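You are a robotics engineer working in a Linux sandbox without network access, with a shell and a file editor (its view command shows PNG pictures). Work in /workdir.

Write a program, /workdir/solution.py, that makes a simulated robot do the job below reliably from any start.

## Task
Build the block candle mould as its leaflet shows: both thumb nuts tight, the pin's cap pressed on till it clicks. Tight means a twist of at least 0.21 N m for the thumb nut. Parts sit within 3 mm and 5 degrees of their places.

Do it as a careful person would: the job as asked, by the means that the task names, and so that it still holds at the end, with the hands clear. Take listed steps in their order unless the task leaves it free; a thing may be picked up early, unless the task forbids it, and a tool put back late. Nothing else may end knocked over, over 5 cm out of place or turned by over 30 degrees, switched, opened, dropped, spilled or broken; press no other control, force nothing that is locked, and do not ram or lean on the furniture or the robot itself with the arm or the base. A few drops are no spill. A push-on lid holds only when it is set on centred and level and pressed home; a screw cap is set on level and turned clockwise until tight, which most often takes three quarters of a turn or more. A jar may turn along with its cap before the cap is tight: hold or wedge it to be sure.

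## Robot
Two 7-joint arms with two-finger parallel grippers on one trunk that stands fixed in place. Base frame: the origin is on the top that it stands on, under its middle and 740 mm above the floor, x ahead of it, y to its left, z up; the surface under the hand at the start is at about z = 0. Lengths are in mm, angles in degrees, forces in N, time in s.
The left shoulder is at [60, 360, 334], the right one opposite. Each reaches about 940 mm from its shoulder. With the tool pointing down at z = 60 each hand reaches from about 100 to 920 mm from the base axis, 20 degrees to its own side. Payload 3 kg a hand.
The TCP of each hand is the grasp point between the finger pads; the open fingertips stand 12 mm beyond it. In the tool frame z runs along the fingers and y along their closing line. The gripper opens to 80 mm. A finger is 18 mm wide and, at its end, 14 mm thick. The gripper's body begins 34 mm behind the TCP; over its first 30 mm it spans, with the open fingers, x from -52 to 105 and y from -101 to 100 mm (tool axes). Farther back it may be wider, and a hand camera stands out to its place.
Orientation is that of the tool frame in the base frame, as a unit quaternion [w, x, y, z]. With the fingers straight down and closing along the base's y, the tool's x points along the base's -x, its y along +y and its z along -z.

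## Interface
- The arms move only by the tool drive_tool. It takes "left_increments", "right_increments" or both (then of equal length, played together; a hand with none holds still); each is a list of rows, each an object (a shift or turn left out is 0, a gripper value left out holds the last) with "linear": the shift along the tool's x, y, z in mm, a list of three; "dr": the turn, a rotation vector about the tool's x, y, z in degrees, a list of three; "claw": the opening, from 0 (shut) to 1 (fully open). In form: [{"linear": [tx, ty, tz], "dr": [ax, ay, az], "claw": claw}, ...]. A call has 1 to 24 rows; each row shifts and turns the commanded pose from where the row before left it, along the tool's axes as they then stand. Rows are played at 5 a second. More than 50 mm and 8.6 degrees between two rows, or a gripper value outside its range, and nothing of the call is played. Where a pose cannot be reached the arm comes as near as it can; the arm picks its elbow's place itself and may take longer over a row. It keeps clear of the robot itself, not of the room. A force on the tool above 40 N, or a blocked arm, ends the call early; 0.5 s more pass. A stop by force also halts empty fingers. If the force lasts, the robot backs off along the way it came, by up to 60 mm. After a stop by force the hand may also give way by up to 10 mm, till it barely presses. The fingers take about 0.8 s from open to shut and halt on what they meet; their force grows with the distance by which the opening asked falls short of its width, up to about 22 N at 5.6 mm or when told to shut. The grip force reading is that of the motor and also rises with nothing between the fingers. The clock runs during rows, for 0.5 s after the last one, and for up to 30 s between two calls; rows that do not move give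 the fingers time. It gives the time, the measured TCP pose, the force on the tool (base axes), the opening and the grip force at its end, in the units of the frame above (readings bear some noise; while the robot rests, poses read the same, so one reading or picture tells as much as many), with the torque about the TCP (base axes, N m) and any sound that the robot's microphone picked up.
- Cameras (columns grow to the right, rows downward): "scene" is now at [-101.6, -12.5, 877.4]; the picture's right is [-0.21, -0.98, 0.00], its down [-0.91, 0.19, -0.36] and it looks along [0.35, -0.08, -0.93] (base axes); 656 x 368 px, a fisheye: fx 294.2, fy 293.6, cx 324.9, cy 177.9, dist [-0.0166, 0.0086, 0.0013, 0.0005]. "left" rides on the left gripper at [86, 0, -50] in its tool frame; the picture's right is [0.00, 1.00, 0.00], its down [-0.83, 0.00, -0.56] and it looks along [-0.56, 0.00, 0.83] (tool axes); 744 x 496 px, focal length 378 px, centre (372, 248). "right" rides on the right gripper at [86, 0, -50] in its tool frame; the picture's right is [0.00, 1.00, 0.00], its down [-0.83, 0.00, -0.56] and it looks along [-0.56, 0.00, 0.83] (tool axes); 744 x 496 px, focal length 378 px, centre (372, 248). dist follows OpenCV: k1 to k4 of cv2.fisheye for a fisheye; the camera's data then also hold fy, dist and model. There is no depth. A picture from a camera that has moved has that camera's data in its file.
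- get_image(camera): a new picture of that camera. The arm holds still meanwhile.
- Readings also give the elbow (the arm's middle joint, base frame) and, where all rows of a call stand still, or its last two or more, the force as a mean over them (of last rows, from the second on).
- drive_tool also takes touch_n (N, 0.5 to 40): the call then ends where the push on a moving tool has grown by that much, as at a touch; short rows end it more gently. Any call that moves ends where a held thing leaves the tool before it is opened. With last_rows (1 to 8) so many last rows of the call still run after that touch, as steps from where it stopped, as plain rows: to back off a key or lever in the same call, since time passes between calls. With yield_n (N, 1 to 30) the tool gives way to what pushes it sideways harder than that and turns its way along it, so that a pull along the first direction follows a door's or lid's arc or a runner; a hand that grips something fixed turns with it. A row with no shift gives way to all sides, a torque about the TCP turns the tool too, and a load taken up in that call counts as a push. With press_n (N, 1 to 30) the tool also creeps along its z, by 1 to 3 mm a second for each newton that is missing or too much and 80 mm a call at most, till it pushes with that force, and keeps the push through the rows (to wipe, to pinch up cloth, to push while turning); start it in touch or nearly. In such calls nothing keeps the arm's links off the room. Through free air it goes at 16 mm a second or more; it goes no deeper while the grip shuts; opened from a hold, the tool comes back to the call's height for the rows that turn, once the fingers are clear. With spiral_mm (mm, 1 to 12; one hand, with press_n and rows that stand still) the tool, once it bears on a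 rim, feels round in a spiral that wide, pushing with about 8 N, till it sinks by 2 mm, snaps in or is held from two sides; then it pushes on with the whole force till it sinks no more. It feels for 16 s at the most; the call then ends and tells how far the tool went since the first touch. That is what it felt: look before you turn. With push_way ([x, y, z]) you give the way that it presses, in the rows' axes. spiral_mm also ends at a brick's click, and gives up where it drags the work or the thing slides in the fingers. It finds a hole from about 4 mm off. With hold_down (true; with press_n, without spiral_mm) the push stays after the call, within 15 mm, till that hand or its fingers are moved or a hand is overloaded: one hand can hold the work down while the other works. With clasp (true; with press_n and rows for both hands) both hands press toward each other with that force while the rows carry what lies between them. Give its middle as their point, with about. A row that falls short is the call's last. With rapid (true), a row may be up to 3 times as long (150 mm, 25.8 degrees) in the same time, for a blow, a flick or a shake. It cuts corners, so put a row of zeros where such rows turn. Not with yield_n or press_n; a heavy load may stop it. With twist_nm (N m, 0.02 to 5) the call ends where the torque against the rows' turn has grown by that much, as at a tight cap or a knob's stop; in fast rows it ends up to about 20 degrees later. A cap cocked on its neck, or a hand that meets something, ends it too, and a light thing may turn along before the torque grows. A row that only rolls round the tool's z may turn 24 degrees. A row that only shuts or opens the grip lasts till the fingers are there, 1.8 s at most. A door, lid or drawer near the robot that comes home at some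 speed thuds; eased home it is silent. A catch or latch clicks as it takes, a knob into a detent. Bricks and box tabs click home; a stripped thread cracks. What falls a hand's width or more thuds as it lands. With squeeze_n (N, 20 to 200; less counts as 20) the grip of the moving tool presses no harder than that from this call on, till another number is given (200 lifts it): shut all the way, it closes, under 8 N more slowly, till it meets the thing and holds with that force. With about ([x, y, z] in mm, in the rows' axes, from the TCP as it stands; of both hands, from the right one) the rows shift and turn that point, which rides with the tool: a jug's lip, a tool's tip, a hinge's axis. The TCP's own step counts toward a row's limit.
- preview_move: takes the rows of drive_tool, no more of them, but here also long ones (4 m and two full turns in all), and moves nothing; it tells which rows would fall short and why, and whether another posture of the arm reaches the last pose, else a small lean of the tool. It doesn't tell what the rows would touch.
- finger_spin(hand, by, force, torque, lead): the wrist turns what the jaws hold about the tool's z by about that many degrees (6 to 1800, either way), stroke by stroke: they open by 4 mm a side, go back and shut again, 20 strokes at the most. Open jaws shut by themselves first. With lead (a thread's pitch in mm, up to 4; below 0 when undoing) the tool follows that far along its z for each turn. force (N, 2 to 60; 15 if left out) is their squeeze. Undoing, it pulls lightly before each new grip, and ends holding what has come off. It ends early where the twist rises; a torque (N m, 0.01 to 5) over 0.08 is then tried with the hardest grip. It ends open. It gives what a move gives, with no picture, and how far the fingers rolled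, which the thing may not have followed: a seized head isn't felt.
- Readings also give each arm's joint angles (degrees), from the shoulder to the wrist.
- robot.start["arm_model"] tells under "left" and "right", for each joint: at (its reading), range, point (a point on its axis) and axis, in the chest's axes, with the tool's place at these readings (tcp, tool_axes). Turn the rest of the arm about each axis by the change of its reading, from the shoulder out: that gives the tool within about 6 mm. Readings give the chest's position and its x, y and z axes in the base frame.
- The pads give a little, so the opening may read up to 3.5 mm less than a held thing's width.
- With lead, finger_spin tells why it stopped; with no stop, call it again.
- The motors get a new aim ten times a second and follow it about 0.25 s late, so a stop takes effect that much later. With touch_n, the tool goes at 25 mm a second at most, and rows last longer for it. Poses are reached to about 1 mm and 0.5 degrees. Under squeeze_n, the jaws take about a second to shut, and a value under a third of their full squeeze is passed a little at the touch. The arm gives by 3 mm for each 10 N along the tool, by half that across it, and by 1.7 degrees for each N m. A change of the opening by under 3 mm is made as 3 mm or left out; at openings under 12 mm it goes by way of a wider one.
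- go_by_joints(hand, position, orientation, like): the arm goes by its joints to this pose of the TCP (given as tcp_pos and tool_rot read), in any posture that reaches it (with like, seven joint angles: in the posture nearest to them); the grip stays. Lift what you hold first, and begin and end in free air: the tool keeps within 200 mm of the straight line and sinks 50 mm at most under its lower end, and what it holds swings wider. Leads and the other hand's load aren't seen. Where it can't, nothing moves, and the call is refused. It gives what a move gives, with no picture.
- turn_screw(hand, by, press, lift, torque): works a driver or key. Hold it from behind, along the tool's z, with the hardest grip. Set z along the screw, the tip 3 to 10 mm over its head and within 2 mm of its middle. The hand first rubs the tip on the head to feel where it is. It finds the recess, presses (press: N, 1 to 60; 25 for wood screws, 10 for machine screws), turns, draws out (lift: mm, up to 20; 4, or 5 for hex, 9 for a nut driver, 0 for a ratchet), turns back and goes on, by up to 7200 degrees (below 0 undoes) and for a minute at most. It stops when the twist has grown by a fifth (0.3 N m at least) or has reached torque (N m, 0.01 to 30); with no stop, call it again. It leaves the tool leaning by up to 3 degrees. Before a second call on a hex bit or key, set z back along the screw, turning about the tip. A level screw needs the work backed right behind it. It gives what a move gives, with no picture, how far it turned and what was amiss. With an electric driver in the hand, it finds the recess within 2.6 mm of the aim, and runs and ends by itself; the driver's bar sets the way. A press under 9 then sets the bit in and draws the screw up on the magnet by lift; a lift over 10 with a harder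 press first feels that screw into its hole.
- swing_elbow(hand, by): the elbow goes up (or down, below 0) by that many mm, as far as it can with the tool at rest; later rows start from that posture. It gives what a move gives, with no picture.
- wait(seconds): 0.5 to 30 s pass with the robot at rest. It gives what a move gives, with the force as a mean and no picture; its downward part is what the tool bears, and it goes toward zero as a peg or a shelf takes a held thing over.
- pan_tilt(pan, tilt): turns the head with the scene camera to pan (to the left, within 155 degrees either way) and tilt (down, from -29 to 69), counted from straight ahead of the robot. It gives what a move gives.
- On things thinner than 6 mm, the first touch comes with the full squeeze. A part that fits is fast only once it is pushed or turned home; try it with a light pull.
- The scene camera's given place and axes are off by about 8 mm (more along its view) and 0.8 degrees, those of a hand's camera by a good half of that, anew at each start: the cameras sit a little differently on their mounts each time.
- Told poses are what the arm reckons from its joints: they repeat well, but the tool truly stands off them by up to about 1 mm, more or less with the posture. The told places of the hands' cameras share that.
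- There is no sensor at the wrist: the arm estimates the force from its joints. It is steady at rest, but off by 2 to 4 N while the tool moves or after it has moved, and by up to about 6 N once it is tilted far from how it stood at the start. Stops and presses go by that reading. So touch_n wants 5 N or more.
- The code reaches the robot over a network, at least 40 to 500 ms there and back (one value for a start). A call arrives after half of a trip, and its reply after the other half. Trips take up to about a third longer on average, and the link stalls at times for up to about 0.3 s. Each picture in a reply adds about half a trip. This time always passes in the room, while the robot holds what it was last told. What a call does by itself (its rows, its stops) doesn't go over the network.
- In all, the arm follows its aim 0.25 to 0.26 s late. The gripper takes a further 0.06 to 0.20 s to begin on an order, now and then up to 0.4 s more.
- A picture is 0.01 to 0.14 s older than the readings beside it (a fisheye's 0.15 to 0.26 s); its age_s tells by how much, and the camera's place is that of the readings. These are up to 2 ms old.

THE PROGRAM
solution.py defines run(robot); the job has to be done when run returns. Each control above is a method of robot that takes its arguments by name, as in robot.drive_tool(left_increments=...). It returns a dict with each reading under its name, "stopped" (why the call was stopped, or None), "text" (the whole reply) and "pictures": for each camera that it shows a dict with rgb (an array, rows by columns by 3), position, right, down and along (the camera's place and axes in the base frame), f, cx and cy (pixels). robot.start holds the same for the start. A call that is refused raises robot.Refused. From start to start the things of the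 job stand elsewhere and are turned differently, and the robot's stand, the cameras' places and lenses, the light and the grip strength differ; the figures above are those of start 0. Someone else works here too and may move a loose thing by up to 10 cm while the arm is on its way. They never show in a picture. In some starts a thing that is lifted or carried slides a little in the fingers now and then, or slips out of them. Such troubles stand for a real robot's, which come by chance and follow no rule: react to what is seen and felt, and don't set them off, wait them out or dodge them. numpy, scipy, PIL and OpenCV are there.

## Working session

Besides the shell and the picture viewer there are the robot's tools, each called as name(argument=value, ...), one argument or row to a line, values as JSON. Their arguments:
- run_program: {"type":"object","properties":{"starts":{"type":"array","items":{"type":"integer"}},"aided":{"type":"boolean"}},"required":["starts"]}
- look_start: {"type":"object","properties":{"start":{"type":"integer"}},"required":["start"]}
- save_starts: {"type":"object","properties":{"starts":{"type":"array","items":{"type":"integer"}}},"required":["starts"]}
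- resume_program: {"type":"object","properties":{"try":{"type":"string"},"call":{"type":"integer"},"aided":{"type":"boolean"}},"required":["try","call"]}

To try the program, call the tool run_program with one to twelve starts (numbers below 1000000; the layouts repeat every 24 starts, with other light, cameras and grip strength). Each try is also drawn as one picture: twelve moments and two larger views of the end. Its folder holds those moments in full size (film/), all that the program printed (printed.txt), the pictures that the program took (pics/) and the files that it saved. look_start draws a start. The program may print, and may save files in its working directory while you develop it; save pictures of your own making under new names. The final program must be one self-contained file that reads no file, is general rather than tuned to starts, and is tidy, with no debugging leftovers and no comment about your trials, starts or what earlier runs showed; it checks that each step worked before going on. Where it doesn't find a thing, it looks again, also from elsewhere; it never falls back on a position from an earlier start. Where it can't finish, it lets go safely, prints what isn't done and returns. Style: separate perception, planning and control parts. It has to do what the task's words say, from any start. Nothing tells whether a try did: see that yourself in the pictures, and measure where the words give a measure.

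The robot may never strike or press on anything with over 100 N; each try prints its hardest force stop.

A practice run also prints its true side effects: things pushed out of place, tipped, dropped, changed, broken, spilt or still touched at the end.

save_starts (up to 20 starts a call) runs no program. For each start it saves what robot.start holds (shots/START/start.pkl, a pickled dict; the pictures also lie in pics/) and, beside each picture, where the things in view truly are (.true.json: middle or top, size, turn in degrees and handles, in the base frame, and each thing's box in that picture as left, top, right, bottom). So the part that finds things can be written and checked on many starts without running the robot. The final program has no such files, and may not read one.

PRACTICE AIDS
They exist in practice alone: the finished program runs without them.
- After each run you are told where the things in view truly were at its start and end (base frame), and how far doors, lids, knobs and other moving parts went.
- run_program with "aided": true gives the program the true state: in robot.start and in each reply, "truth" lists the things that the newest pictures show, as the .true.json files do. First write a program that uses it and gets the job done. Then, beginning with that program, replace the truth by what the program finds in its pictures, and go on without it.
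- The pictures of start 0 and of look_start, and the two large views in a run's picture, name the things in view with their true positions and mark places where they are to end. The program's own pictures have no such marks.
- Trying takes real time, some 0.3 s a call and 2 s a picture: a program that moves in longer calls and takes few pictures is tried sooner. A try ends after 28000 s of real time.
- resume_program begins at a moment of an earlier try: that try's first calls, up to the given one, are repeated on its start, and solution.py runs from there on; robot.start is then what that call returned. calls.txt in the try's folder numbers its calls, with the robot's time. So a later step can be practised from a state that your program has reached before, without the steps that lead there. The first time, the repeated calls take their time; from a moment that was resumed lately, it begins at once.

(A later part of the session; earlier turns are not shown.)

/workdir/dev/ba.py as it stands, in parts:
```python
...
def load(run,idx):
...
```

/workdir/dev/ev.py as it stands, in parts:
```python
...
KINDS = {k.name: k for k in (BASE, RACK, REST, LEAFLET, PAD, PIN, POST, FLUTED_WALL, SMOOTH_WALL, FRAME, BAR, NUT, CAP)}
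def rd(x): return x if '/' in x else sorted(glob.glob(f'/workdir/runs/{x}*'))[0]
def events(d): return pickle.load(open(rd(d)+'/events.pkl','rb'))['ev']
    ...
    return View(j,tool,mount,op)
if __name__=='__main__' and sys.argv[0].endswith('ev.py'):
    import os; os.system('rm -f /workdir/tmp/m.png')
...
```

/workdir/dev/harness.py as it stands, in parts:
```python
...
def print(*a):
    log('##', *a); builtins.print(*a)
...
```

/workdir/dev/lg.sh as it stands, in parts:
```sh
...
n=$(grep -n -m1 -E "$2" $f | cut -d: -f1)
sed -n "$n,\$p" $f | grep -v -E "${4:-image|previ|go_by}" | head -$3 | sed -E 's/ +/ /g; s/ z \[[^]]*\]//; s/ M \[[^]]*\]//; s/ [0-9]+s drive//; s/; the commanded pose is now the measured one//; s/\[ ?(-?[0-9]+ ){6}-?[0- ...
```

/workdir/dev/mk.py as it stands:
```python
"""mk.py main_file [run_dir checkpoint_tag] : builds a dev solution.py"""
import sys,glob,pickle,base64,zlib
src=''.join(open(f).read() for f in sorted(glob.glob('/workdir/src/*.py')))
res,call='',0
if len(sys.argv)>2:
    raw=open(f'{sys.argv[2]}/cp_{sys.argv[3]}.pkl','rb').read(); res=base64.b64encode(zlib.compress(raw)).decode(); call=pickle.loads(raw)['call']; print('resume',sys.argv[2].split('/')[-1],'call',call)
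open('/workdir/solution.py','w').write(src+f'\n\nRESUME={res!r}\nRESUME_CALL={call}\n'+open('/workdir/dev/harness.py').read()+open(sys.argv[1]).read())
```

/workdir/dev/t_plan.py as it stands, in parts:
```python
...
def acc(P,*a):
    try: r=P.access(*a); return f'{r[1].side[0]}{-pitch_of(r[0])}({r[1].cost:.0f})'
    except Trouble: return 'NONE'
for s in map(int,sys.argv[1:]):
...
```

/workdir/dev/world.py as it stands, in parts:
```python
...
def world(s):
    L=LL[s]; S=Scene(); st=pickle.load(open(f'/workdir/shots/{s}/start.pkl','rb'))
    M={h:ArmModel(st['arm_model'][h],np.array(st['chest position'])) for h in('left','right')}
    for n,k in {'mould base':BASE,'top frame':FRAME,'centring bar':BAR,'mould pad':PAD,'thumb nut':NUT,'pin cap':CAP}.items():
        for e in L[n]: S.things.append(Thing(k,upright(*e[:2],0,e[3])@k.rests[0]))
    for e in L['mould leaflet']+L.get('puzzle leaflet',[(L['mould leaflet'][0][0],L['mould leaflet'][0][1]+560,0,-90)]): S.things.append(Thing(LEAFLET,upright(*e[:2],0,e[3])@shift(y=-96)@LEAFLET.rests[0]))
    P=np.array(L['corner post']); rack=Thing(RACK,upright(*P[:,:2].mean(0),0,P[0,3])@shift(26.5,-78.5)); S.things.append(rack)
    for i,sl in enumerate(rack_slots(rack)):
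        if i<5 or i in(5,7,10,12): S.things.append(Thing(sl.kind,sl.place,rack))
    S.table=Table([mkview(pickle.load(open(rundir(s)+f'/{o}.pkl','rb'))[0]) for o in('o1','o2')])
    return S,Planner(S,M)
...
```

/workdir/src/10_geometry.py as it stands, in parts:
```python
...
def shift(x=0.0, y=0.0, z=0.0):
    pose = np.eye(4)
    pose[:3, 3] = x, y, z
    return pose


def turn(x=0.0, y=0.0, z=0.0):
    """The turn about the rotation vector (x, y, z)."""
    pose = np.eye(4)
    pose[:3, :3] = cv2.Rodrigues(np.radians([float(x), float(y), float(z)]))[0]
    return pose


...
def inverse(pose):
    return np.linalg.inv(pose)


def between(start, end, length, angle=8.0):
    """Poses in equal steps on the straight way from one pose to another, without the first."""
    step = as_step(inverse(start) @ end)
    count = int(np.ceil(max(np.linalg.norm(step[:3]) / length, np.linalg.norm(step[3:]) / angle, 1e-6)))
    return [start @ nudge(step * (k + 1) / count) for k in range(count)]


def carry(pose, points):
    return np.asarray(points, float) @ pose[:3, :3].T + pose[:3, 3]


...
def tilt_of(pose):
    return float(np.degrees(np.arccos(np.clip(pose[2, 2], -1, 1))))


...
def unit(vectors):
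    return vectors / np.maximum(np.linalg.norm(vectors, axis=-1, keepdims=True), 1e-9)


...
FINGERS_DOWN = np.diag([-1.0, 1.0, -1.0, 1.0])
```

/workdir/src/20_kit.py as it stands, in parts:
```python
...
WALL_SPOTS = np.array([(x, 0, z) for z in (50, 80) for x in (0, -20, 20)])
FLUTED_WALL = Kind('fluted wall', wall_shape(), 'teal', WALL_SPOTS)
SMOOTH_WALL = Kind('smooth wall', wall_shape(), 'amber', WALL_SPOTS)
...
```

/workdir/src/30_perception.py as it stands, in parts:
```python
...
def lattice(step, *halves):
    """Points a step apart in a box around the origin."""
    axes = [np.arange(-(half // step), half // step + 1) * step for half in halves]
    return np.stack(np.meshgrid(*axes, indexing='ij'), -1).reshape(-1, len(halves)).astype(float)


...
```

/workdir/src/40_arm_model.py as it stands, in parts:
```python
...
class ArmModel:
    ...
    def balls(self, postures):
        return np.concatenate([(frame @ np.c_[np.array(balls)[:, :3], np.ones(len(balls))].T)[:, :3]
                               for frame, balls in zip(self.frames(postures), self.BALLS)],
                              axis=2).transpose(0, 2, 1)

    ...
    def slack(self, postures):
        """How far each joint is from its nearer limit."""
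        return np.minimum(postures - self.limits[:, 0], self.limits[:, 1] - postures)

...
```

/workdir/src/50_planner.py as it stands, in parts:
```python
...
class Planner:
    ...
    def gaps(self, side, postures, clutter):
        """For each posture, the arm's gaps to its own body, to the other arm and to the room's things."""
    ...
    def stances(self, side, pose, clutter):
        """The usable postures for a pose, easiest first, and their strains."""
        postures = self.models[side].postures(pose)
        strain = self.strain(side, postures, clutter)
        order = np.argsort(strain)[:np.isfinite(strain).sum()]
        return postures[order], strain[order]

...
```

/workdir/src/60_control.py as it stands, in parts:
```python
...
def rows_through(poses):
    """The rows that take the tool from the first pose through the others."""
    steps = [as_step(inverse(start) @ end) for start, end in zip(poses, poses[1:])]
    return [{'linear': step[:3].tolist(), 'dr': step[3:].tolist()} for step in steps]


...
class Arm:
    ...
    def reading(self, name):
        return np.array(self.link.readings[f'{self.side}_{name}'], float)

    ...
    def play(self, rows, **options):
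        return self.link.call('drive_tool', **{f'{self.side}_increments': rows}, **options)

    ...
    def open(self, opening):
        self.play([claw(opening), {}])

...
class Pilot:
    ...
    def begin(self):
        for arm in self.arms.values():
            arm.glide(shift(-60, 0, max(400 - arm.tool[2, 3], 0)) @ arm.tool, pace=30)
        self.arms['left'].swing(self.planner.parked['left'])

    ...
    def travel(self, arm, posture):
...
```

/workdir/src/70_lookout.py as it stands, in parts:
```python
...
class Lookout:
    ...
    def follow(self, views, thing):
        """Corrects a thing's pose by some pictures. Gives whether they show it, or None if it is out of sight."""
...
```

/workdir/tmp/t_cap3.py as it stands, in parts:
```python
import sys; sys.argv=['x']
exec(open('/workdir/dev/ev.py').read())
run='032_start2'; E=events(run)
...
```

```bash
cd /workdir; cat tmp/plan.txt | cut -c1-260; dev/sum.sh 034 | sed -E 's/(\{Trouble: neither[^}]*\} ?)+/{NEITHER} /g; s/\{Trouble: there is no free way[^}]*\}/NOWAY/g; s/Trouble: //g; s/ is not seen where it should be./ NOTSEEN/g' | cut -c1-1100
```

```text
 4 early nut:NONE pa:r30(3) pi:r-12(2) po:l(3) po:NONE po:r(2) po:r(2) fl:r-12d6(3) fl:r-25d6(3) sm:l-12d13(5) sm:r-25(4) fr:r(2) ba:r-25(4) nu:r12(3)+l0(0) nu:NONE+r25(0) ca:r-12(3)+r20(1) 547
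 6 pa:r30(3) pi:r(0) po:r(1) po:r(1) po:r(0) po:r(1) fl:rd13(1) fl:rd13(1) sm:rd13(1) sm:rd13(2) fr:r(0) ba:r(1) nu:l(2)+r12(0) nu:l(3)+r0(0) ca:r-25(3)+r0(0) 53
 9 pa:r30(4) pi:r(0) po:r(0) po:r(1) po:r(1) po:r(0) fl:rd13(1) fl:rd13(1) sm:rd13(1) sm:rd13(1) fr:r(0) ba:r(1) nu:r(1)+r0(0) nu:l-12(5)+r0(1) ca:r-25(3)+r0(0) 42
11 pa:r30(4) pi:r(1) po:r(1) po:l(2) po:r(1) po:r(1) fl:rd13(2) fl:rd13(1) sm:rd13(2) sm:rd13(1) fr:r(1) ba:r(2) nu:l(3)+r0(0) nu:l12(8)+l0(0) ca:r(1)+r0(1) 69
14 pa:r30(4) pi:r(0) po:r(1) po:r(1) po:r(1) po:r(0) fl:rd13(1) fl:rd13(1) sm:rd13(1) sm:rd13(1) fr:r(1) ba:r(1) nu:l(2)+r0(0) nu:l-12(5)+r12(1) ca:l(2)+r0(0) 68
15 pa:NONE pi:r12(2) po:l(2) po:l(4) po:r12(2) po:r(1) fl:r25d6(3) fl:r-12d6(3) sm:ld13(3) sm:r-12d6(3) fr:r(2) ba:r-12(3) nu:r(2)+r12(1) nu:r-25(3)+r-38(0) ca:r12(3)+r20(1) 141
16 pa:r30(4) pi:r(1) po:r(2) po:l(2) po:r(1) po:r(1) fl:rd13(2) fl:rd13(1) sm:r12d13(3) sm:rd13(1) fr:r(1) ba:r(2) nu:r(0)+r0(1) nu:l-12(3)+l0(0) ca:r(2)+r0(1) 62
17 pa:r30(3) pi:r(1) po:r(1) po:r(3) po:r(1) po:r(1) fl:rd13(2) fl:rd13(1) sm:rd13(1) sm:rd13(1) fr:r(1) ba:r(2) nu:r-25(3)+r0(0) nu:l(3)+l0(0) ca:l(3)+r0(1) 81
18 early nut:NONE pa:r30(4) pi:r(1) po:r(3) po:r(1) po:r(1) po:l(3) fl:rd13(1) fl:rd13(4) sm:rd13(2) sm:rd13(2) fr:r(1) ba:r(2) nu:l-12(6)+l0(0) nu:NONE+r0(0) ca:r(1)+r0(1) 240
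19 pa:r30(3) pi:r(0) po:r(1) po:r(1) po:r(1) po:r(1) fl:rd13(1) fl:rd13(1) sm:rd13(1) sm:rd13(1) fr:r(1) ba:l(2) nu:r25(3)+r0(1) nu:l-12(4)+r0(0) ca:l(2)+r0(0) 83
21 pa:NONE pi:r12(2) po:r(1) po:l(2) po:r25(4) po:r(1) fl:l12d13(4) fl:rd13(2) sm:r-25d6(3) sm:r-25d6(3) fr:r(1) ba:r(2) nu:r(1)+r0(0) nu:r38(4)+l0(2) ca:r-25(3)+r20(0) 126
23 pa:r30(3) pi:r(0) po:r(1) po:r(1) po:r(0) po:r(0) fl:rd13(1) fl:rd13(1) sm:rd13(1) sm:rd13(1) fr:r(1) ba:l(2) nu:r(0)+r0(0) nu:r(1)+r0(0) ca:r-12(2)+r0(0) 19
== 034_start26
pad:r30(4) {the right hand fell short of its aim.} pad:r30(4) {the right hand fell short of its aim.} pad:r30(4) {the right hand fell short of its aim.} pad:r30(4) {the right hand fell short of its aim.} pad:r30(4) {the right hand fell short of its aim.} pad:r30(4) {the right hand fell short of its aim.} pad:r30(4) {the right hand fell short of its aim.} {~~~~~~~~~~^^^^^^^^^^^} {cpu 71.194446899}
== 034_start31
pad:r50(6) pin:r(2) post:l(2) post:r(1) post:r(1) post:r12(2) flut:rd20(2) flut:r12d13(4) REF flut:r12d13(6) SLID[0.4 -0.1 4.8 -0.0 3.2 0.1] smoo:rd13(3) SLID[-2.5 0.0 1.4 0.1 0.8 0.0] smoo:r1d20(2) smoo:rd13(2) SLID[-3.1 0.1 2.8 -0.0 0.8 0.0] smoo:r1d20(2) SLID[2.2 -0.1 1.8 0.3 -4.1 -0.1] fram:r(1) bar:l(3) REF bar:l(3) p4.3 SPIRAL[0.1 -2.0 -26.9 0.0 0.2 0.5] p8.9 SPIRAL[3.6 0.4 -25.7 0.3 -0.1 0.4] dn24.8 {the bar stopped 25 mm above its place.} bar:l(2) p4.5 SPIRAL[0.3 -2.2 -27.0 0.6 -0.2 0.9] p8.9 SPIRAL[3.5 -0.7 -26.0 -0.2 0.1 -0.2] dn24.8 {the bar stopped 25 mm above its place.} bar:l(2) SLID[0.5 -0.0 -0.6 0.0 -2.8 -0.0] p6.5 SPIRAL[2.8 0.1 -29.3 0.3 -0.0 1.0] p11.9 SPIRAL[5.5 0.5 -29.1 -0.0 -0.3 -0.4] dn28.6 {the bar stopped 29 mm above its place.} bar:l3(2) SLID[-0.6 0.1 2.3 -0.0 1.7 -0.1] p3.9 SPIRAL[-0.5 0.3 -26.6 -0.5 -0.3 1.3] p9.1 SPIRAL[-2.9 1.6 -26.4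 0.3 0.1 -0.1] dn25.4 {the bar stopped 25 mm above its place.} bar:l2(2) SLID[-0.3 -0.0 0.9 -0.0 1.8 0.0] p4.2 SPIRAL[1.4 -1.0 -26.9 -0.2 -0.1 1.1] p8.6 SPIRAL[3.3 -1.2 -25.7 0.0 -0.0 -0.3] dn24.6 {the bar stopped 25 mm abov
== 034_start32
pad:r30(4) pin:r(1) post:r(1) post:r(1) post:r(1) post:l(3) {the rack NOTSEEN} MOVED rack[-0.0 -1.0 0.8 -0.0 -0.0 -2.0] post:l(3) MOVED rack[2.3 -0.9 1.3 -0.1 0.0 2.0] {the post NOTSEEN} MOVED rack[-2.5 0.6 -0.5 -0.0 0.0 -1.9] post:l(3) MOVED rack[5.1 -2.3 1.1 -0.0 -0.0 2.0] SLID[-0.1 0.3 2.1 0.4 0.2 -0.3] post:l1(2) MOVED base[5.2 2.1 0.9 0.2 -0.1 1.9] {the base NOTSEEN} MOVED base[-5.5 -1.5 0.2 -0.0 -0.0 -1.8] MOVED rack[-4.7 2.7 0.4 -0.0 0.0 -2.0] post:l1(2) MOVED base[5.4 0.9 1.1 0.2 -0.1 1.8] {the base NOTSEEN} MOVED base[-5.3 -0.6 -0.3 0.0 -0.0 -1.8] post:l1(2) MOVED base[5.2 0.8 1.0 0.2 -0.1 1.8] {the base NOTSEEN} MOVED base[-5.2 -0.8 0.1 0.0 -0.0 -1.9] post:l1(2) MOVED base[5.2 1.1 0.9 0.1 -0.1 1.9] {the base NOTSEEN} MOVED base[-5.5 -1.0 0.8 0.0 -0.0 -1.8] post:l1(2) MOVED base[5.6 1.1 1.1 0.1 -0.1 1.7] {the base NOTSEEN} {~~~~~^^^^^^^^^^^} {cpu 128.94013831299998}
== 034_start34
pad:r50(7) SLID[0.1 -0.2 1.1 0.1 -6.0 -0.0] pad:r56(0) SLID[1.4 0.0 0.3 -0.1 -6.1 -0.1] p1.6 pin:r(2) post:r(2) post:r(1) post:r(2) post:l(4) {the left hand was stopped: stopped in row 4 (left hand): the held thing left the tool; the command} {The post is no longer in the fingers.} post:l(4) MOVED post[-0.9 -0.8 4.2 -0.0 -0.0 0.4] {the left hand was stopped: stopped in row 4 (left hand): the held thing left the tool; the command} {The post is no longer in the fingers.} post:l(4) {the post NOTSEEN} post:l(4) {the post NOTSEEN} post:l(4) {the post NOTSEEN} post:l(4) {the post NOTSEEN} post:l(4) {the post NOTSEEN} {, in fetch} {cpu 135.806229861}
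== 034_start36
pad:l15(22)>None REF pad:l15(22)>None REF pad:l15(23)>None REF pad:l15(24)>None REF pad:l15(24)>None NOWAY pad:l15(25)>None NOWAY pad:l15(26)>None NOWAY pad:r46(15)>None REF pad:r46(16)>None REF pad:l46(18)>None REF pad:r46(18)>None REF pad:l46(18)>None REF pad:r46(19)>None REF pad:r46(20)>None REF pad:r46(20)>None REF pad:r46(21)>None REF pad:l46(22)>None NOWAY pad:r46(23)>None REF pad:r46(18)>None pad:r30(3) pin:r(1) post:r(1) post:r(1) post:r(2) post:l(3) SLID[-1.8 -0.2 0.5 0.2 0.2 -0.0] flut:rd13(2) {NEITHER} {##} {cpu 518.321841208}
== 034_start37
cap:l12(9)>None REF cap:l12(9)>None pad:r30(5) {the pad NOTSEEN} {The pad is now 68 mm from where it was.} pad:r30(6) pin:r(1) post:l(3) post:r(1) post:r(1) post:r(1) flut:rd13(1) flut:rd13(2) smoo:r12d6(3) MOVED post[2.6 2.7 -2.7 2.2 -1.3 0.0] smoo:rd13(2) fram:r(1) bar:r25(4) nut:r12(2) A:l0 nut:l12(4) A:r0 cap:r(1) {FINISHED} {cpu 264.90458369099997}
== 034_start44
pad:r30(4) SLID[1.0 0.3 -1.2 -0.0 1.9 -0.1] pad:r28(1) p4.9 SPIRAL[-0.2 -1.2 -0.8 0.1 2.1 1.0] pin:r25(3) post:r25(4) post:r12(2) post:r12(2) post:l(4) REF post:l(5) REF post:l(6) REF post:l(8) NOWAY post:l(9) NOWAY post:l(10) REF post:l(11) NOWAY post:l(10)>rack post:l12(5) REF post:l12(7) REF post:l12(8) REF post:l12(10) NOWAY post:l12(11) NOWAY post:l12(12) REF post:l12(13)>rack post:l25(7) REF post:l25(8) REF post:l25(10) REF post:l25(11) REF post:l25(12) REF post:l25(14) NOWAY post:l25(15) NOWAY post:l25(16)>rack post:l38(9) REF post:l38(10) REF post:l38(12) REF post:l38(16) NOWAY post:l38(19)>rack post:l50(11) REF post:l50(12) REF post:l50(18) NOWAY post:l50(22)>rack post:l12(13) REF post:l12(14) REF post:l12(15) REF post:l12(17) NOWAY post:l12(18) NOWAY post:l12(19)>rack post:l(13) REF post:l(14) NOWAY post:l(15) NOWAY post:l(16) REF post:l(18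) REF post:l(18)>rack post:l38(13) REF post:l38(15) {go_by_joints was refused: it found no way there; nothing moved.} post:l38(16) {go_by_joints was refused: it found no way there; nothing moved.} post:l38(18) REF post:l38(19) REF post:l3
== 034_start46
pad:r30(3) pin:r(1) post:r(1) {the right hand was stopped: stopped in row 3 (right hand): the held thing left the tool; the comma} {The post is no longer in the fingers.} post:r(1) post:r(1) post:r(2) post:l(2) flut:rd13(1) flut:rd20(2) SLID[-0.6 -0.0 5.4 -0.2 7.7 0.0] smoo:rd20(2) SLID[-3.8 0.1 1.9 0.1 1.3 0.0] SLID[-0.6 -0.1 -1.7 -0.2 -4.2 -0.0] p2.2 SPIRAL[6.3 0.7 -83.8 0.0 0.4 0.4] dn64.1 {the smooth wall stopped 64 mm above its place.} SLID[2.0 0.1 1.5 0.1 3.5 0.0] smoo:rd20(1) smoo:r12d13(3) SLID[-2.4 0.6 -1.3 -0.1 -6.7 0.2] smoo:r19d13(1) SLID[2.7 -0.0 -2.5 0.1 -1.0 0.0] p4.6 SPIRAL[30.5 2.1 -80.7 0.2 0.2 -0.4] dn73.3 {the smooth wall stopped 73 mm above its place.} SLID[0.3 0.3 2.1 -0.4 5.7 -0.1] smoo:r14d13(1) SLID[0.4 0.1 0.5 0.2 2.1 0.1] fram:r(2) SLID[-0.1 -0.1 0.3 -0.3 -3.8 -0.1] bar:r12(2) REF bar:r12(3) nut:l(3) A:l0 nut:l12(4) dn-1.7 MOVED nut[-0.6 0.6 -2.1 -0.4 -0.1 -0.0] sits[-0.6 0.6 -2.1 -0.4 -0.1 -0.0] A:r0 {NEITHER} {~~~~~~^^} {cpu 1100.7472619070002}
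```

```bash
cd /workdir; c() { sed -E 's/ +/ /g; s/ z \[[^]]*\]//; s/ M \[[^]]*\]//; s/; the commanded pose is now the measured one//' | cut -c1-${1:-190}; }; echo A; grep -m1 "fell short of its aim" -B14 runs/034_start26/log.txt | grep -v track | c 330; echo; for s in 31 36 37 44 46; do echo "-- $s"; grep -h "would fall short: " runs/034_start$s/log.txt | sed -E 's/.*move (left|right).*\(row [0-9]+: ([^;]*);.*/\1 \2/' | sort | uniq -c; done; echo C; grep -A1 "calibrated left" runs/034_start32/log.txt; grep -B40 "calibrated left" runs/034_start32/log.txt | grep track | c
```

```text
A
MOVE pad right at [ 0. 15. 20.39] lean 30 drop 0 cost 4.1 to [ 384.49 -112.01 17. ] base
38 94s drive r 2 p [505.5 -19.2 294.7] F [ 1.1 -2.2 3.5] w 62.1 
39 96s go_by r 0 p [429. -24.1 315. ] F [ 2.7 -1.4 2.7] w 62.1 [ 11 44 42 74 -7 133 4] 
40 99s go_by r 0 p [339.7 -47.8 419.1] F [ 2.8 -1.3 2.5] w 62.1 [-16 42 86 92 -14 134 10] 
41 101s go_by r 0 p [ 188.6 -165.4 330.2] F [ 2. -0.8 1.5] w 62.1 [-38 76 127 148 -39 124 24] 
42 103s drive r 1 p [ 188.6 -165.2 330.2] F [ 1.6 -0.8 1.6] w 62.1 
43 preview_move every row is in reach
44 image right
45 109s drive r 22 p [ 189.2 -166.3 85.4] F [ 0.6 -1.6 1.2] w 62.1 [-38 79 85 161 -79 105 26] 
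46 image right
47 111s drive r 7 p [ 187.8 -166.7 83.6] F [ 1.4 -1.8 1.1] w 62.1 [-38 79 84 161 -79 105 26] right hand out of reach, approached as far as the arm can: row 1 (row 1: the arm would meet the robot's body; short by 8.0 mm and 0.0 degrees)
48 112s drive r 6 p [ 187.9 -166.7 83.6] F [ 1.4 -1.8 1.1] w 62.1 right hand out of reach, approached as far as the arm can: row 1 (row 1: the arm would meet the robot's body; short by 12.0 mm and 0.0 degrees)
## Trouble: the right hand fell short of its aim.

-- 31
      1 left the arm would meet the other arm
      1 right the arm would meet the robot's body
-- 36
      6 left the arm would meet the robot's body
      8 right the arm would meet the robot's body
-- 37
      1 left the arm would meet the other arm
-- 44
     45 left the arm would meet the other arm
     17 left the arm would meet the robot's body
-- 46
      1 right the arm would meet the robot's body
C
calibrated left 9 0.54 [-4.25  1.04  6.2  -0.47 -0.02 -1.99]
   track 117 rack [247, 251, 254, 257, 260, 264, 267, 270, 274] d [ 0.49 -0.42  0.18  0.02 -0.15  1.98] z 0.4 sup 0.87 1918
 track 108 rack [247] d [-5.55 -0.56 6.51 0.01 0.03 -0.06] z 6.7 sup 0.98 199
 track 109 rack [251] d [-7.9 -0.74 3.81 0.14 0.19 0.12] z 4.0 sup 0.93 256
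 track 110 rack [254] d [-1.94 -8.08 3.69 -0.24 -0.03 0.11] z 3.9 sup 0.96 205
 track 111 rack [257] d [-1.93 -6.56 6.59 -0.29 -0.09 -0.01] z 6.8 sup 0.98 201
 track 112 rack [260] d [ 4.88 -4.03 5.9 -0.2 -0.34 0.07] z 6.1 sup 0.98 200
 track 113 rack [264] d [-1.37 4.38 5.99 0.16 -0.14 -0.07] z 6.2 sup 1.0 199
 track 114 rack [267] d [-2.59 6.88 4.17 0.32 -0.26 0.09] z 4.4 sup 0.9 262
 track 115 rack [270] d [ 4.03 6.28 6.19 0.17 -0.4 0.02] z 6.4 sup 0.99 199
 track 116 rack [274] d [-3.37 1.49 7.91 -0.2 0.11 -0.13] z 8.1 sup 0.98 192
```

```bash
cd /workdir; c() { sed -E 's/ +/ /g; s/ z \[[^]]*\]//; s/ M \[[^]]*\]//; s/; the commanded pose is now the measured one//' | cut -c1-${1:-190}; }; echo D; grep "held thing left" -B5 -A1 runs/034_start34/log.txt | grep -v -E "track|image|##" | c 200 ; grep "held thing left" -B4 -A2 runs/034_start46/log.txt | grep -v -E "track|image|##" | c; echo B; grep -m1 "bar stopped" -B34 runs/034_start31/log.txt | grep -v -E "image" | c 150 | head -32
```

```text
D
277 552s drive l 8 {'touch_n': 9} p [ 404.8 -195.5 93.4] F [ 0.6 -0.1 -0.9] w 33.6 [ 57 36 1 103 -1 41 -31] 
278 554s drive l 2 p [ 404.8 -195.5 93.5] F [ 0.5 -0.2 -0.6] w 18.0 
 gripped 18.0
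279 555s drive l 6 p [ 404.4 -195.6 119.5] F [-0.7 1.1 -1.9] w 18.0 
280 557s drive l 5 p [ 404.3 -194.7 159.3] F [ 0.9 1.8 -1.5] w 18.0 
281 559s drive l 10 p [ 403.8 -194.4 224.1] F [ 1. 0.4 -2.1] w 0.0 [ 56 24 2 102 -1 54 -30] stopped in row 4 (left hand): the held thing left the tool stopped in row 4 (left hand): the held thing left
--
302 597s drive l 8 {'touch_n': 9} p [ 403. -195.2 92.9] F [ 1.5 -0.1 0.1] w 34.1 [ 56 36 3 104 -3 40 -120] 
303 598s drive l 2 p [ 403. -195.3 93.2] F [0.6 1.2 1.4] w 18.0 
 gripped 18.0
304 600s drive l 5 p [ 402.9 -195.1 113.5] F [-0.6 0.3 -0.5] w 17.8 
305 602s drive l 5 p [ 404.4 -194.3 153.8] F [-0.2 -0.3 -2. ] w 17.8 
306 604s drive l 10 p [ 404. -194.1 230.6] F [ 0.2 0.1 -1.7] w 0.0 [ 55 24 4 101 -2 55 -121] stopped in row 4 (left hand): the held thing left the tool stopped in row 4 (left hand): the held thing lef
128 279s drive r 2 p [447.3 179.6 93.7] F [ 0. 0. -0.4] w 18.2 
 gripped 18.2
129 282s drive r 6 p [447. 179.9 117.9] F [-0.3 -0.5 -0.4] w 18.2 
130 284s drive r 5 p [448.3 178.6 158.3] F [-1.5 1. -0.5] w 18.2 
131 285s drive r 10 p [447.6 178.6 213. ] F [-0.6 0.2 1.4] w 0.0 [52 27 2 99 -1 54 56] stopped in row 3 (right hand): the held thing left the tool stopped in row 3 (right hand): the held thi
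132 288s drive r 7 p [448. 178.9 329.9] F [ 0.6 -0.2 0.3] w 0.0 [52 21 3 91 -1 69 56] 
B
 track 362 pin [567, 569] d [ 0. -0. -0. -0. -0. 0.] z 25.8 sup 0.0 0
 track 363 pin [567, 569] d [ 0. -0. -0. -0. -0. 0.] z 25.8 sup 0.0 0
570 1213s drive l 9 p [ 250.2 -135.3 170.1] F [-0.1 -0.9 -1.6] w 17.0 [ 67 11 2 131 -1 38 96] 
 track 364 bar [571] d [-0.19 0.43 0.03 -0.02 0. 0.19] z 158.0 sup 0.81 95
 track 365 bar [571] d [-0.23 0.39 0.29 0.01 -0.13 0.15] z 158.2 sup 0.87 95
 track 366 base [567, 569, 571] d [ 0.51 -1.39 -0.33 -0.02 -0. 0.19] z -0.3 sup 0.89 206
 track 367 pin [567, 569, 571] d [0. 0. 0. 0. 0. 0.] z 25.7 sup 0.0 0
 track 368 pin [567, 569, 571] d [0. 0. 0. 0. 0. 0.] z 25.7 sup 0.0 0
572 1218s drive l 3 p [ 250.1 -135.7 162.3] F [ 1.1 -0.6 -0.2] w 17.0 
 track 369 bar [573] d [-0.2 0.41 0.06 0.06 0.01 0.18] z 150.2 sup 0.83 95
 track 370 bar [573] d [-0.28 0.39 0.17 0.03 0.08 0.17] z 150.3 sup 0.81 95
 track 371 base [569, 571, 573] d [ 0.51 -1.46 -0.33 -0.01 -0. 0.19] z -0.3 sup 0.87 198
 track 372 pin [569, 571, 573] d [-0. 0. -0. -0. 0. -0.] z 25.7 sup 0.0 0
 track 373 pin [569, 571, 573] d [-0. 0. -0. -0. 0. -0.] z 25.7 sup 0.0 0
574 1222s drive l 4 p [ 249.8 -135.8 157.1] F [-0.3 -0.2 -1.7] w 17.0 
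575 1224s drive l 5 p [ 251.3 -135.4 157.4] F [-1.9 -1. -1.2] w 17.0 
576 1226s drive l 5 p [ 250.4 -135.7 156.9] F [ 0.3 0. -1.6] w 17.0 
577 1228s drive l 5 p [ 250.2 -135.3 157.2] F [ 1.3 -0.8 -1.2] w 17.0 
578 1230s drive l 5 p [ 250.6 -135.5 156.9] F [ 0. -0.4 -0.8] w 17.0 
579 1231s drive l 3 p [ 250.4 -136.6 155.6] F [ 0.5 -2.3 6.7] w 17.0 
580 1232s drive l 2 p [ 250.3 -135.9 155.7] F [ 0.5 -2.7 1.8] w 17.0 
 probe short 4.3
581 1250s drive l 2 {'press_n': 8, 'spiral_mm': 2.5, 'push_way': [0.0009203377639593733, -0.003893428888402044, 0.9999919970629222]} p [ 251.1 -137.5 
 SPIRAL [ 0.14 -2.04 -26.94 0.03 0.18 0.49]
582 1252s drive l 4 p [ 248.2 -136.6 155.4] F [-2. 0.4 7.3] w 17.0 
583 1254s drive l 6 p [ 248.3 -138.9 154.2] F [-1.2 -0.3 22.2] w 17.4 
584 1255s drive l 4 p [ 247.7 -136.7 154.4] F [ 0.8 -0.1 8.7] w 17.0 
 probe short 8.9
585 1272s drive l 2 {'press_n': 8, 'spiral_mm': 2.5, 'push_way': [0.005834720886861586, 0.001391218135407901, 0.9999820101103183]} p [ 246.9 -136.9 15
 SPIRAL [ 3.63 0.37 -25.74 0.34 -0.1 0.38]
586 1274s drive l 10 {'touch_n': 7} p [ 246.2 -135.9 153.6] F [-0.5 -0.9 -0.7] w 17.0 [ 64 13 5 131 -2 36 98] stopped in row 3 (left hand): the force 
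 down 24.8
```

```bash
cd /workdir; grep -E "track [0-9]+ pin" runs/034_start31/log.txt | sed -E 's/ +/ /g' | awk '$NF>0' | tail -8 | cut -c1-150; python3 - <<'E'
import pickle
T=pickle.load(open('/workdir/runs/034_start31/events.pkl','rb'))['truth']
print([(n,t['centre'],t.get('yaw'),t.get('tilt')) for n,t in T if t['name']=='wick pin'][-4:]); print([t for n,t in T if t['name']=='wick pin'][-1])
E
OMP_NUM_THREADS=1 python3 dev/ev.py 034_start31 2.5 100 358+361 364+367 369+372
```

```text
 track 38 pin [102] d [ 0.62 0.15 -0.04 -0.01 -0.04 0. ] z 219.9 sup 0.76 91
 track 39 pin [102] d [-1.23 3.79 -6.92 1.85 0.91 0.01] z 213.1 sup 0.84 95
 track 40 pin [109] d [ 0.52 0.4 0.02 0.06 -0.05 -0.01] z 220.7 sup 0.84 90
 track 41 pin [109] d [-0.15 1.51 -2.1 -0.3 -0.11 -0.01] z 218.6 sup 0.97 91
 track 45 pin [111] d [0.42 0.39 0.03 0.05 0.01 0. ] z 87.5 sup 0.89 90
 track 49 pin [113] d [ 0.55 0.37 -0.01 0.06 -0.06 -0.01] z 44.9 sup 0.89 90
 track 53 pin [115] d [ 0.47 0.36 -0.03 0.04 -0.01 -0.01] z 36.2 sup 0.98 91
 track 58 pin [127, 125] d [0.18 0.93 0.01 1.14 0.76 0. ] z 25.6 sup 0.95 209
[(745, [259.0, -133.0, 84.0], -97.0, 1), (746, [259.0, -132.0, 84.0], -97.0, 1), (747, [258.0, -132.0, 85.0], -97.0, 1), (748, [259.0, -132.0, 85.0], -97.0, 0)]
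{'name': 'wick pin', 'centre': [259.0, -132.0, 85.0], 'size': [20.0, 20.0, 118.0], 'yaw': -97.0, 'tilt': 0, 'foot_top_z': [26.0, 144.0]}
```

View /workdir/tmp/m.png

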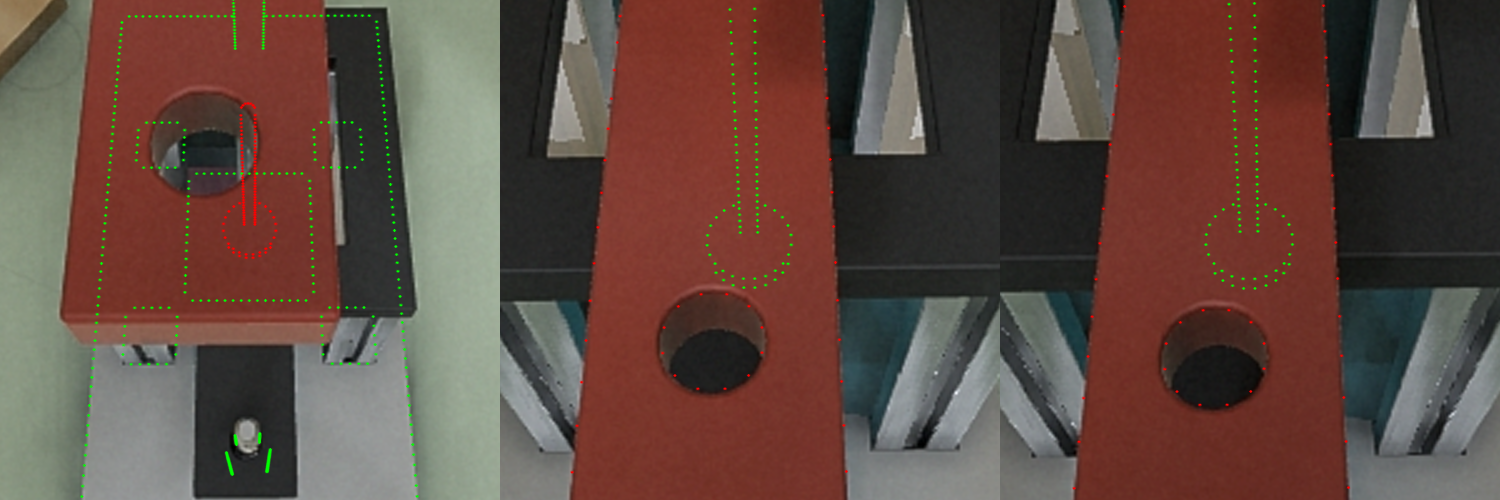

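```bash
cd /workdir; cat > dev/t_inhand.py <<'E'
exec(open('/workdir/dev/ev.py').read().split("if __name__")[0])
d=sys.argv[1]; D=pickle.load(open(rd(d)+'/events.pkl','rb')); E=D['ev']
T={}
for n,t in D['truth']: T.setdefault(n,[]).append(t)
NAMES={'smooth wall':'smooth mould wall','fluted wall':'fluted mould wall','post':'corner post','pin':'wick pin','pad':'mould pad','bar':'centring bar','frame':'top frame','nut':'thumb nut','cap':'pin cap'}
for i,e in enumerate(E):
    if e['pivot'] is not None and sys.argv[2] in e['name'] and int(sys.argv[3])<=i<=int(sys.argv[4]):
        n=e['views'][-1][0]; tool=e['views'][-1][2]; sh=KINDS[e['name']].shape; c=carry(e['pose'],sh.corners.mean(0))
        ts=[t for t in T.get(n,[]) if t['name']==NAMES[e['name']] and np.linalg.norm(np.subtract(t['centre'],c))<25]
        if ts: print(i,n,'wide' if e['slack'][0]>1 else 'firm',round(e['support'],2),'est',carry(inverse(tool),c).round(1),'tilt',round(tilt_of(e['pose']),1),'true',carry(inverse(tool),ts[0]['centre']).round(1),ts[0].get('tilt'))
E
OMP_NUM_THREADS=1 python3 dev/t_inhand.py 034_start46 wall 0 9999 | cut -c1-110 | awk '{print}' | sed -E 's/ +/ /g' | sed -n '9,62p'
```

```text
220 394 firm 0.86 est [-14.7 0.2 39.1] tilt 0.2 true [-11. -0.3 46.8] 9
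225 396 firm 0.86 est [-14.7 0.2 39.1] tilt 0.2 true [-11. -0. 47.] 9
229 398 firm 0.81 est [-14.7 0.2 39.1] tilt 0.2 true [-10.3 -0.5 46.9] 9
230 398 wide 0.98 est [-10. 0.3 46.2] tilt 7.7 true [-10.3 -0.5 46.9] 9
234 400 firm 0.95 est [-10. 0.3 46.1] tilt 0.3 true [-10.4 0.1 46.5] 1
249 432 firm 0.76 est [ 0. 0.4 38.7] tilt 0.2 true [-1.3 0.1 38.3] 0
250 432 wide 0.8 est [-2.7 0.3 39. ] tilt 0.1 true [-1.3 0.1 38.3] 0
251 436 firm 0.84 est [ 0. 0.2 38.7] tilt 0.1 true [-0.9 0.1 37.7] 0
252 436 wide 0.98 est [-2. 0.2 40.2] tilt 0.5 true [-0.9 0.1 37.7] 0
256 438 firm 0.67 est [-0. 0.2 38.7] tilt 0.1 true [-1.7 0.4 38.3] 0
257 438 wide 1.0 est [-2.9 0.1 40.6] tilt 1.4 true [-1.7 0.4 38.3] 0
262 440 firm 0.86 est [-3. 0.2 40.5] tilt 0.4 true [-1.5 0.4 38.3] 2
267 442 firm 0.84 est [-2.9 0.3 40.6] tilt 0.3 true [-1.4 -0.1 38.1] 2
268 442 wide 1.0 est [-6.4 0.2 38.5] tilt 4.5 true [-1.4 -0.1 38.1] 2
273 454 firm 0.6 est [-6.4 0. 38.6] tilt 30.9 true [-0.9 0. 38.9] 34
274 454 wide 0.84 est [-2.1 0.2 40.4] tilt 34.4 true [-0.9 0. 38.9] 34
275 457 firm 0.98 est [-2.1 0.2 40.4] tilt 34.4 true [-0.8 0.2 38.7] 34
287 462 firm 0.94 est [-2.1 0.2 40.4] tilt 0.1 true [-1. 0.2 38.8] 1
292 464 firm 0.84 est [-2.1 0.3 40.4] tilt 0.2 true [-1.3 -0.4 37.6] 1
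293 464 wide 0.84 est [-2.4 0.3 40.7] tilt 0.2 true [-1.3 -0.4 37.6] 1
297 466 firm 0.69 est [-2.1 0.1 40.4] tilt 0.7 true [-1.3 -0.4 37.5] 1
298 466 wide 0.73 est [-2.7 0.1 40.5] tilt 0.8 true [-1.3 -0.4 37.5] 1
303 468 firm 0.88 est [-2.1 0.1 40.4] tilt 0.0 true [-0.6 0.2 38.6] 0
319 493 firm 0.58 est [-8.7 -0. 40. ] tilt 0.5 true [-9.8 -0.6 39.5] 0
320 493 wide 0.83 est [-15.5 -0.2 37.5] tilt 7.1 true [-9.8 -0.6 39.5] 0
321 499 firm 0.69 est [-15.5 -0.3 37.5] tilt 0.3 true [-9.7 0.4 39.9] 7
322 499 wide 0.81 est [-15.3 -0. 42.3] tilt 4.1 true [-9.7 0.4 39.9] 7
327 501 firm 0.58 est [-15.5 -0.3 37.6] tilt 0.3 true [-9.6 -0.4 39.8] 7
328 501 wide 0.79 est [-13.5 -0.3 34.8] tilt 0.9 true [-9.6 -0.4 39.8] 7
333 503 firm 0.71 est [-13.5 -0.4 34.7] tilt 0.6 true [-9. -0. 40.] 8
334 503 wide 0.85 est [-10. -0.1 37.9] tilt 5.0 true [-9. -0. 40.] 8
339 505 firm 0.79 est [-13.5 -0.3 34.7] tilt 0.5 true [-9.6 -0.5 39.5] 7
340 505 wide 0.75 est [-9.4 0. 34.4] tilt 2.4 true [-9.6 -0.5 39.5] 7
345 521 firm 0.71 est [-13.6 0.1 34.7] tilt 14.1 true [-9.2 -0.1 40.1] 23
346 521 wide 0.94 est [-9.7 0.2 38.1] tilt 19.7 true [-9.2 -0.1 40.1] 23
347 524 firm 0.9 est [-9.7 0.1 38.1] tilt 19.7 true [-8.9 -0.4 39.8] 23
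361 530 firm 0.62 est [-9.7 0.2 38. ] tilt 0.3 true [-8.8 0.3 39.7] 3
362 530 wide 0.75 est [-7.2 0.2 37.9] tilt 1.8 true [-8.8 0.3 39.7] 3
366 532 firm 0.65 est [-9.8 0.1 37.9] tilt 0.3 true [-8.8 -0.1 40.2] 3
367 532 wide 0.87 est [-7.9 0.1 38.9] tilt 2.0 true [-8.8 -0.1 40.2] 3
371 534 firm 0.79 est [-8. 0.1 38.8] tilt 0.3 true [-9.1 -0.5 39.6] 1
372 534 wide 0.85 est [-8.7 0.1 39.7] tilt 0.5 true [-9.1 -0.5 39.6] 1
376 536 firm 0.77 est [-8. 0.1 38.9] tilt 0.2 true [-8.5 -0.2 39.5] 1
377 536 wide 0.88 est [-11.6 0.1 35.4] tilt 5.6 true [-8.5 -0.2 39.5] 1
```

```bash
cd /workdir
cat > dev/m_self.py <<'E'
def dev_main(b, st):
    P, pilot = b.planner, b.pilot
    rng = np.random.default_rng(int(abs(b.link.readings['right_tcp_pos'][0]) * 10))
    pilot.begin()
    data, clutter = [], b.scene.clutter()
    b.scene.strangers = np.concatenate([lattice(20, 300, 700, 0) + [300, -200, 150], lattice(20, 0, 700, 100) + [500, -200, 200]])
    room = b.scene.clutter()
    t_end = time.time() + 1100
    def random_tool(x, y, z, most=50):
        return shift(x, y, z) @ turn(z=rng.uniform(0, 360)) @ turn(y=most * rng.uniform() ** 1.5) @ turn(z=rng.choice([0, 180, rng.uniform(0, 360)])) @ FINGERS_DOWN
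    for side, count in (('right', 22), ('left', 8), ('right', 0), ('left', 8), ('right', 0), ('left', 8), ('right', 14)):
        arm, model = b.arms[side], P.models[side]
        if side == 'right' and count == 0:
            P.parked['right'] = np.array([rng.uniform(-110, -50), rng.uniform(-30, 15), 0, rng.uniform(100, 125), 0, 60, 0])
            P.other_arm['left'] = model.balls(P.parked['right'])
            pilot.travel(arm, P.parked['right'])
        done = 0
        while done < count and time.time() < t_end:
            mode = rng.uniform()
            if (side == 'right' and mode < 0.75) or (side == 'left' and mode < 0.6):
                a, r = np.radians(rng.uniform(-100, 100) if side == 'right' else rng.uniform(-10, 100)), rng.uniform(130, 300)
                x, y = 60 + r * np.cos(a), -360 + r * np.sin(a)
            else:
                x, y = rng.uniform(50, 220), rng.uniform(-250, 120)
            gate = random_tool(x, y, 330)
            qs, strain = P.stances(side, gate, room)
            qs = qs[strain < 3]
            if not len(qs): continue
            q = qs[rng.integers(len(qs))]
            tests = []
            for _ in range(40):
                low = shift(*rng.normal(0, 25, 2), -rng.uniform(0, 320)) @ gate
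                low = shift(*low[:3, 3]) @ turn(*rng.normal(0, 7, 3)) @ shift(*-low[:3, 3]) @ low
                aim = np.array([60, -360]) if mode < (0.75 if side == 'right' else 0.6) else np.array([-30, 0])
                way = unit(aim - low[:2, 3]) @ turn(z=rng.normal(0, 25))[:2, :2]
                end = shift(*(150 * way), rng.uniform(-40, 0) * (low[2, 3] > 50)) @ low
                chain = model.follow(q[None], between(gate, low, 12) + between(low, end, 12))[:, 0]
                ok = np.cumprod(np.nan_to_num(model.slack(chain).min(axis=1)) > 8).astype(bool)
                if ok.sum() > 2 and P.gaps(side, chain[ok], clutter)[:, :2].min() < 10:
                    tests.append((low, end))
                if len(tests) == 8: break
            if len(tests) < 3: continue
            try:
                pilot.travel(arm, q); arm.play([{}])
            except Trouble as t:
                data.append(dict(side=side, refused=q, other=b.arms['left' if side == 'right' else 'right'].reading('joint angles'), text=str(t))); continue
            done += 1
            for poses in tests:
                text = b.link.call('preview_move', **{f'{side}_increments': rows_through([arm.tool, *poses])})['text']
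                data.append(dict(side=side, q=arm.reading('joint angles'), tool=arm.tool, poses=poses, text=text, other=b.arms['left' if side == 'right' else 'right'].reading('joint angles')))
            pickle.dump(dict(data=data, start=b._start), open('self.pkl', 'wb'))
    print(len(data))
E
python3 dev/mk.py dev/m_self.py
```

```text
(no output)
```

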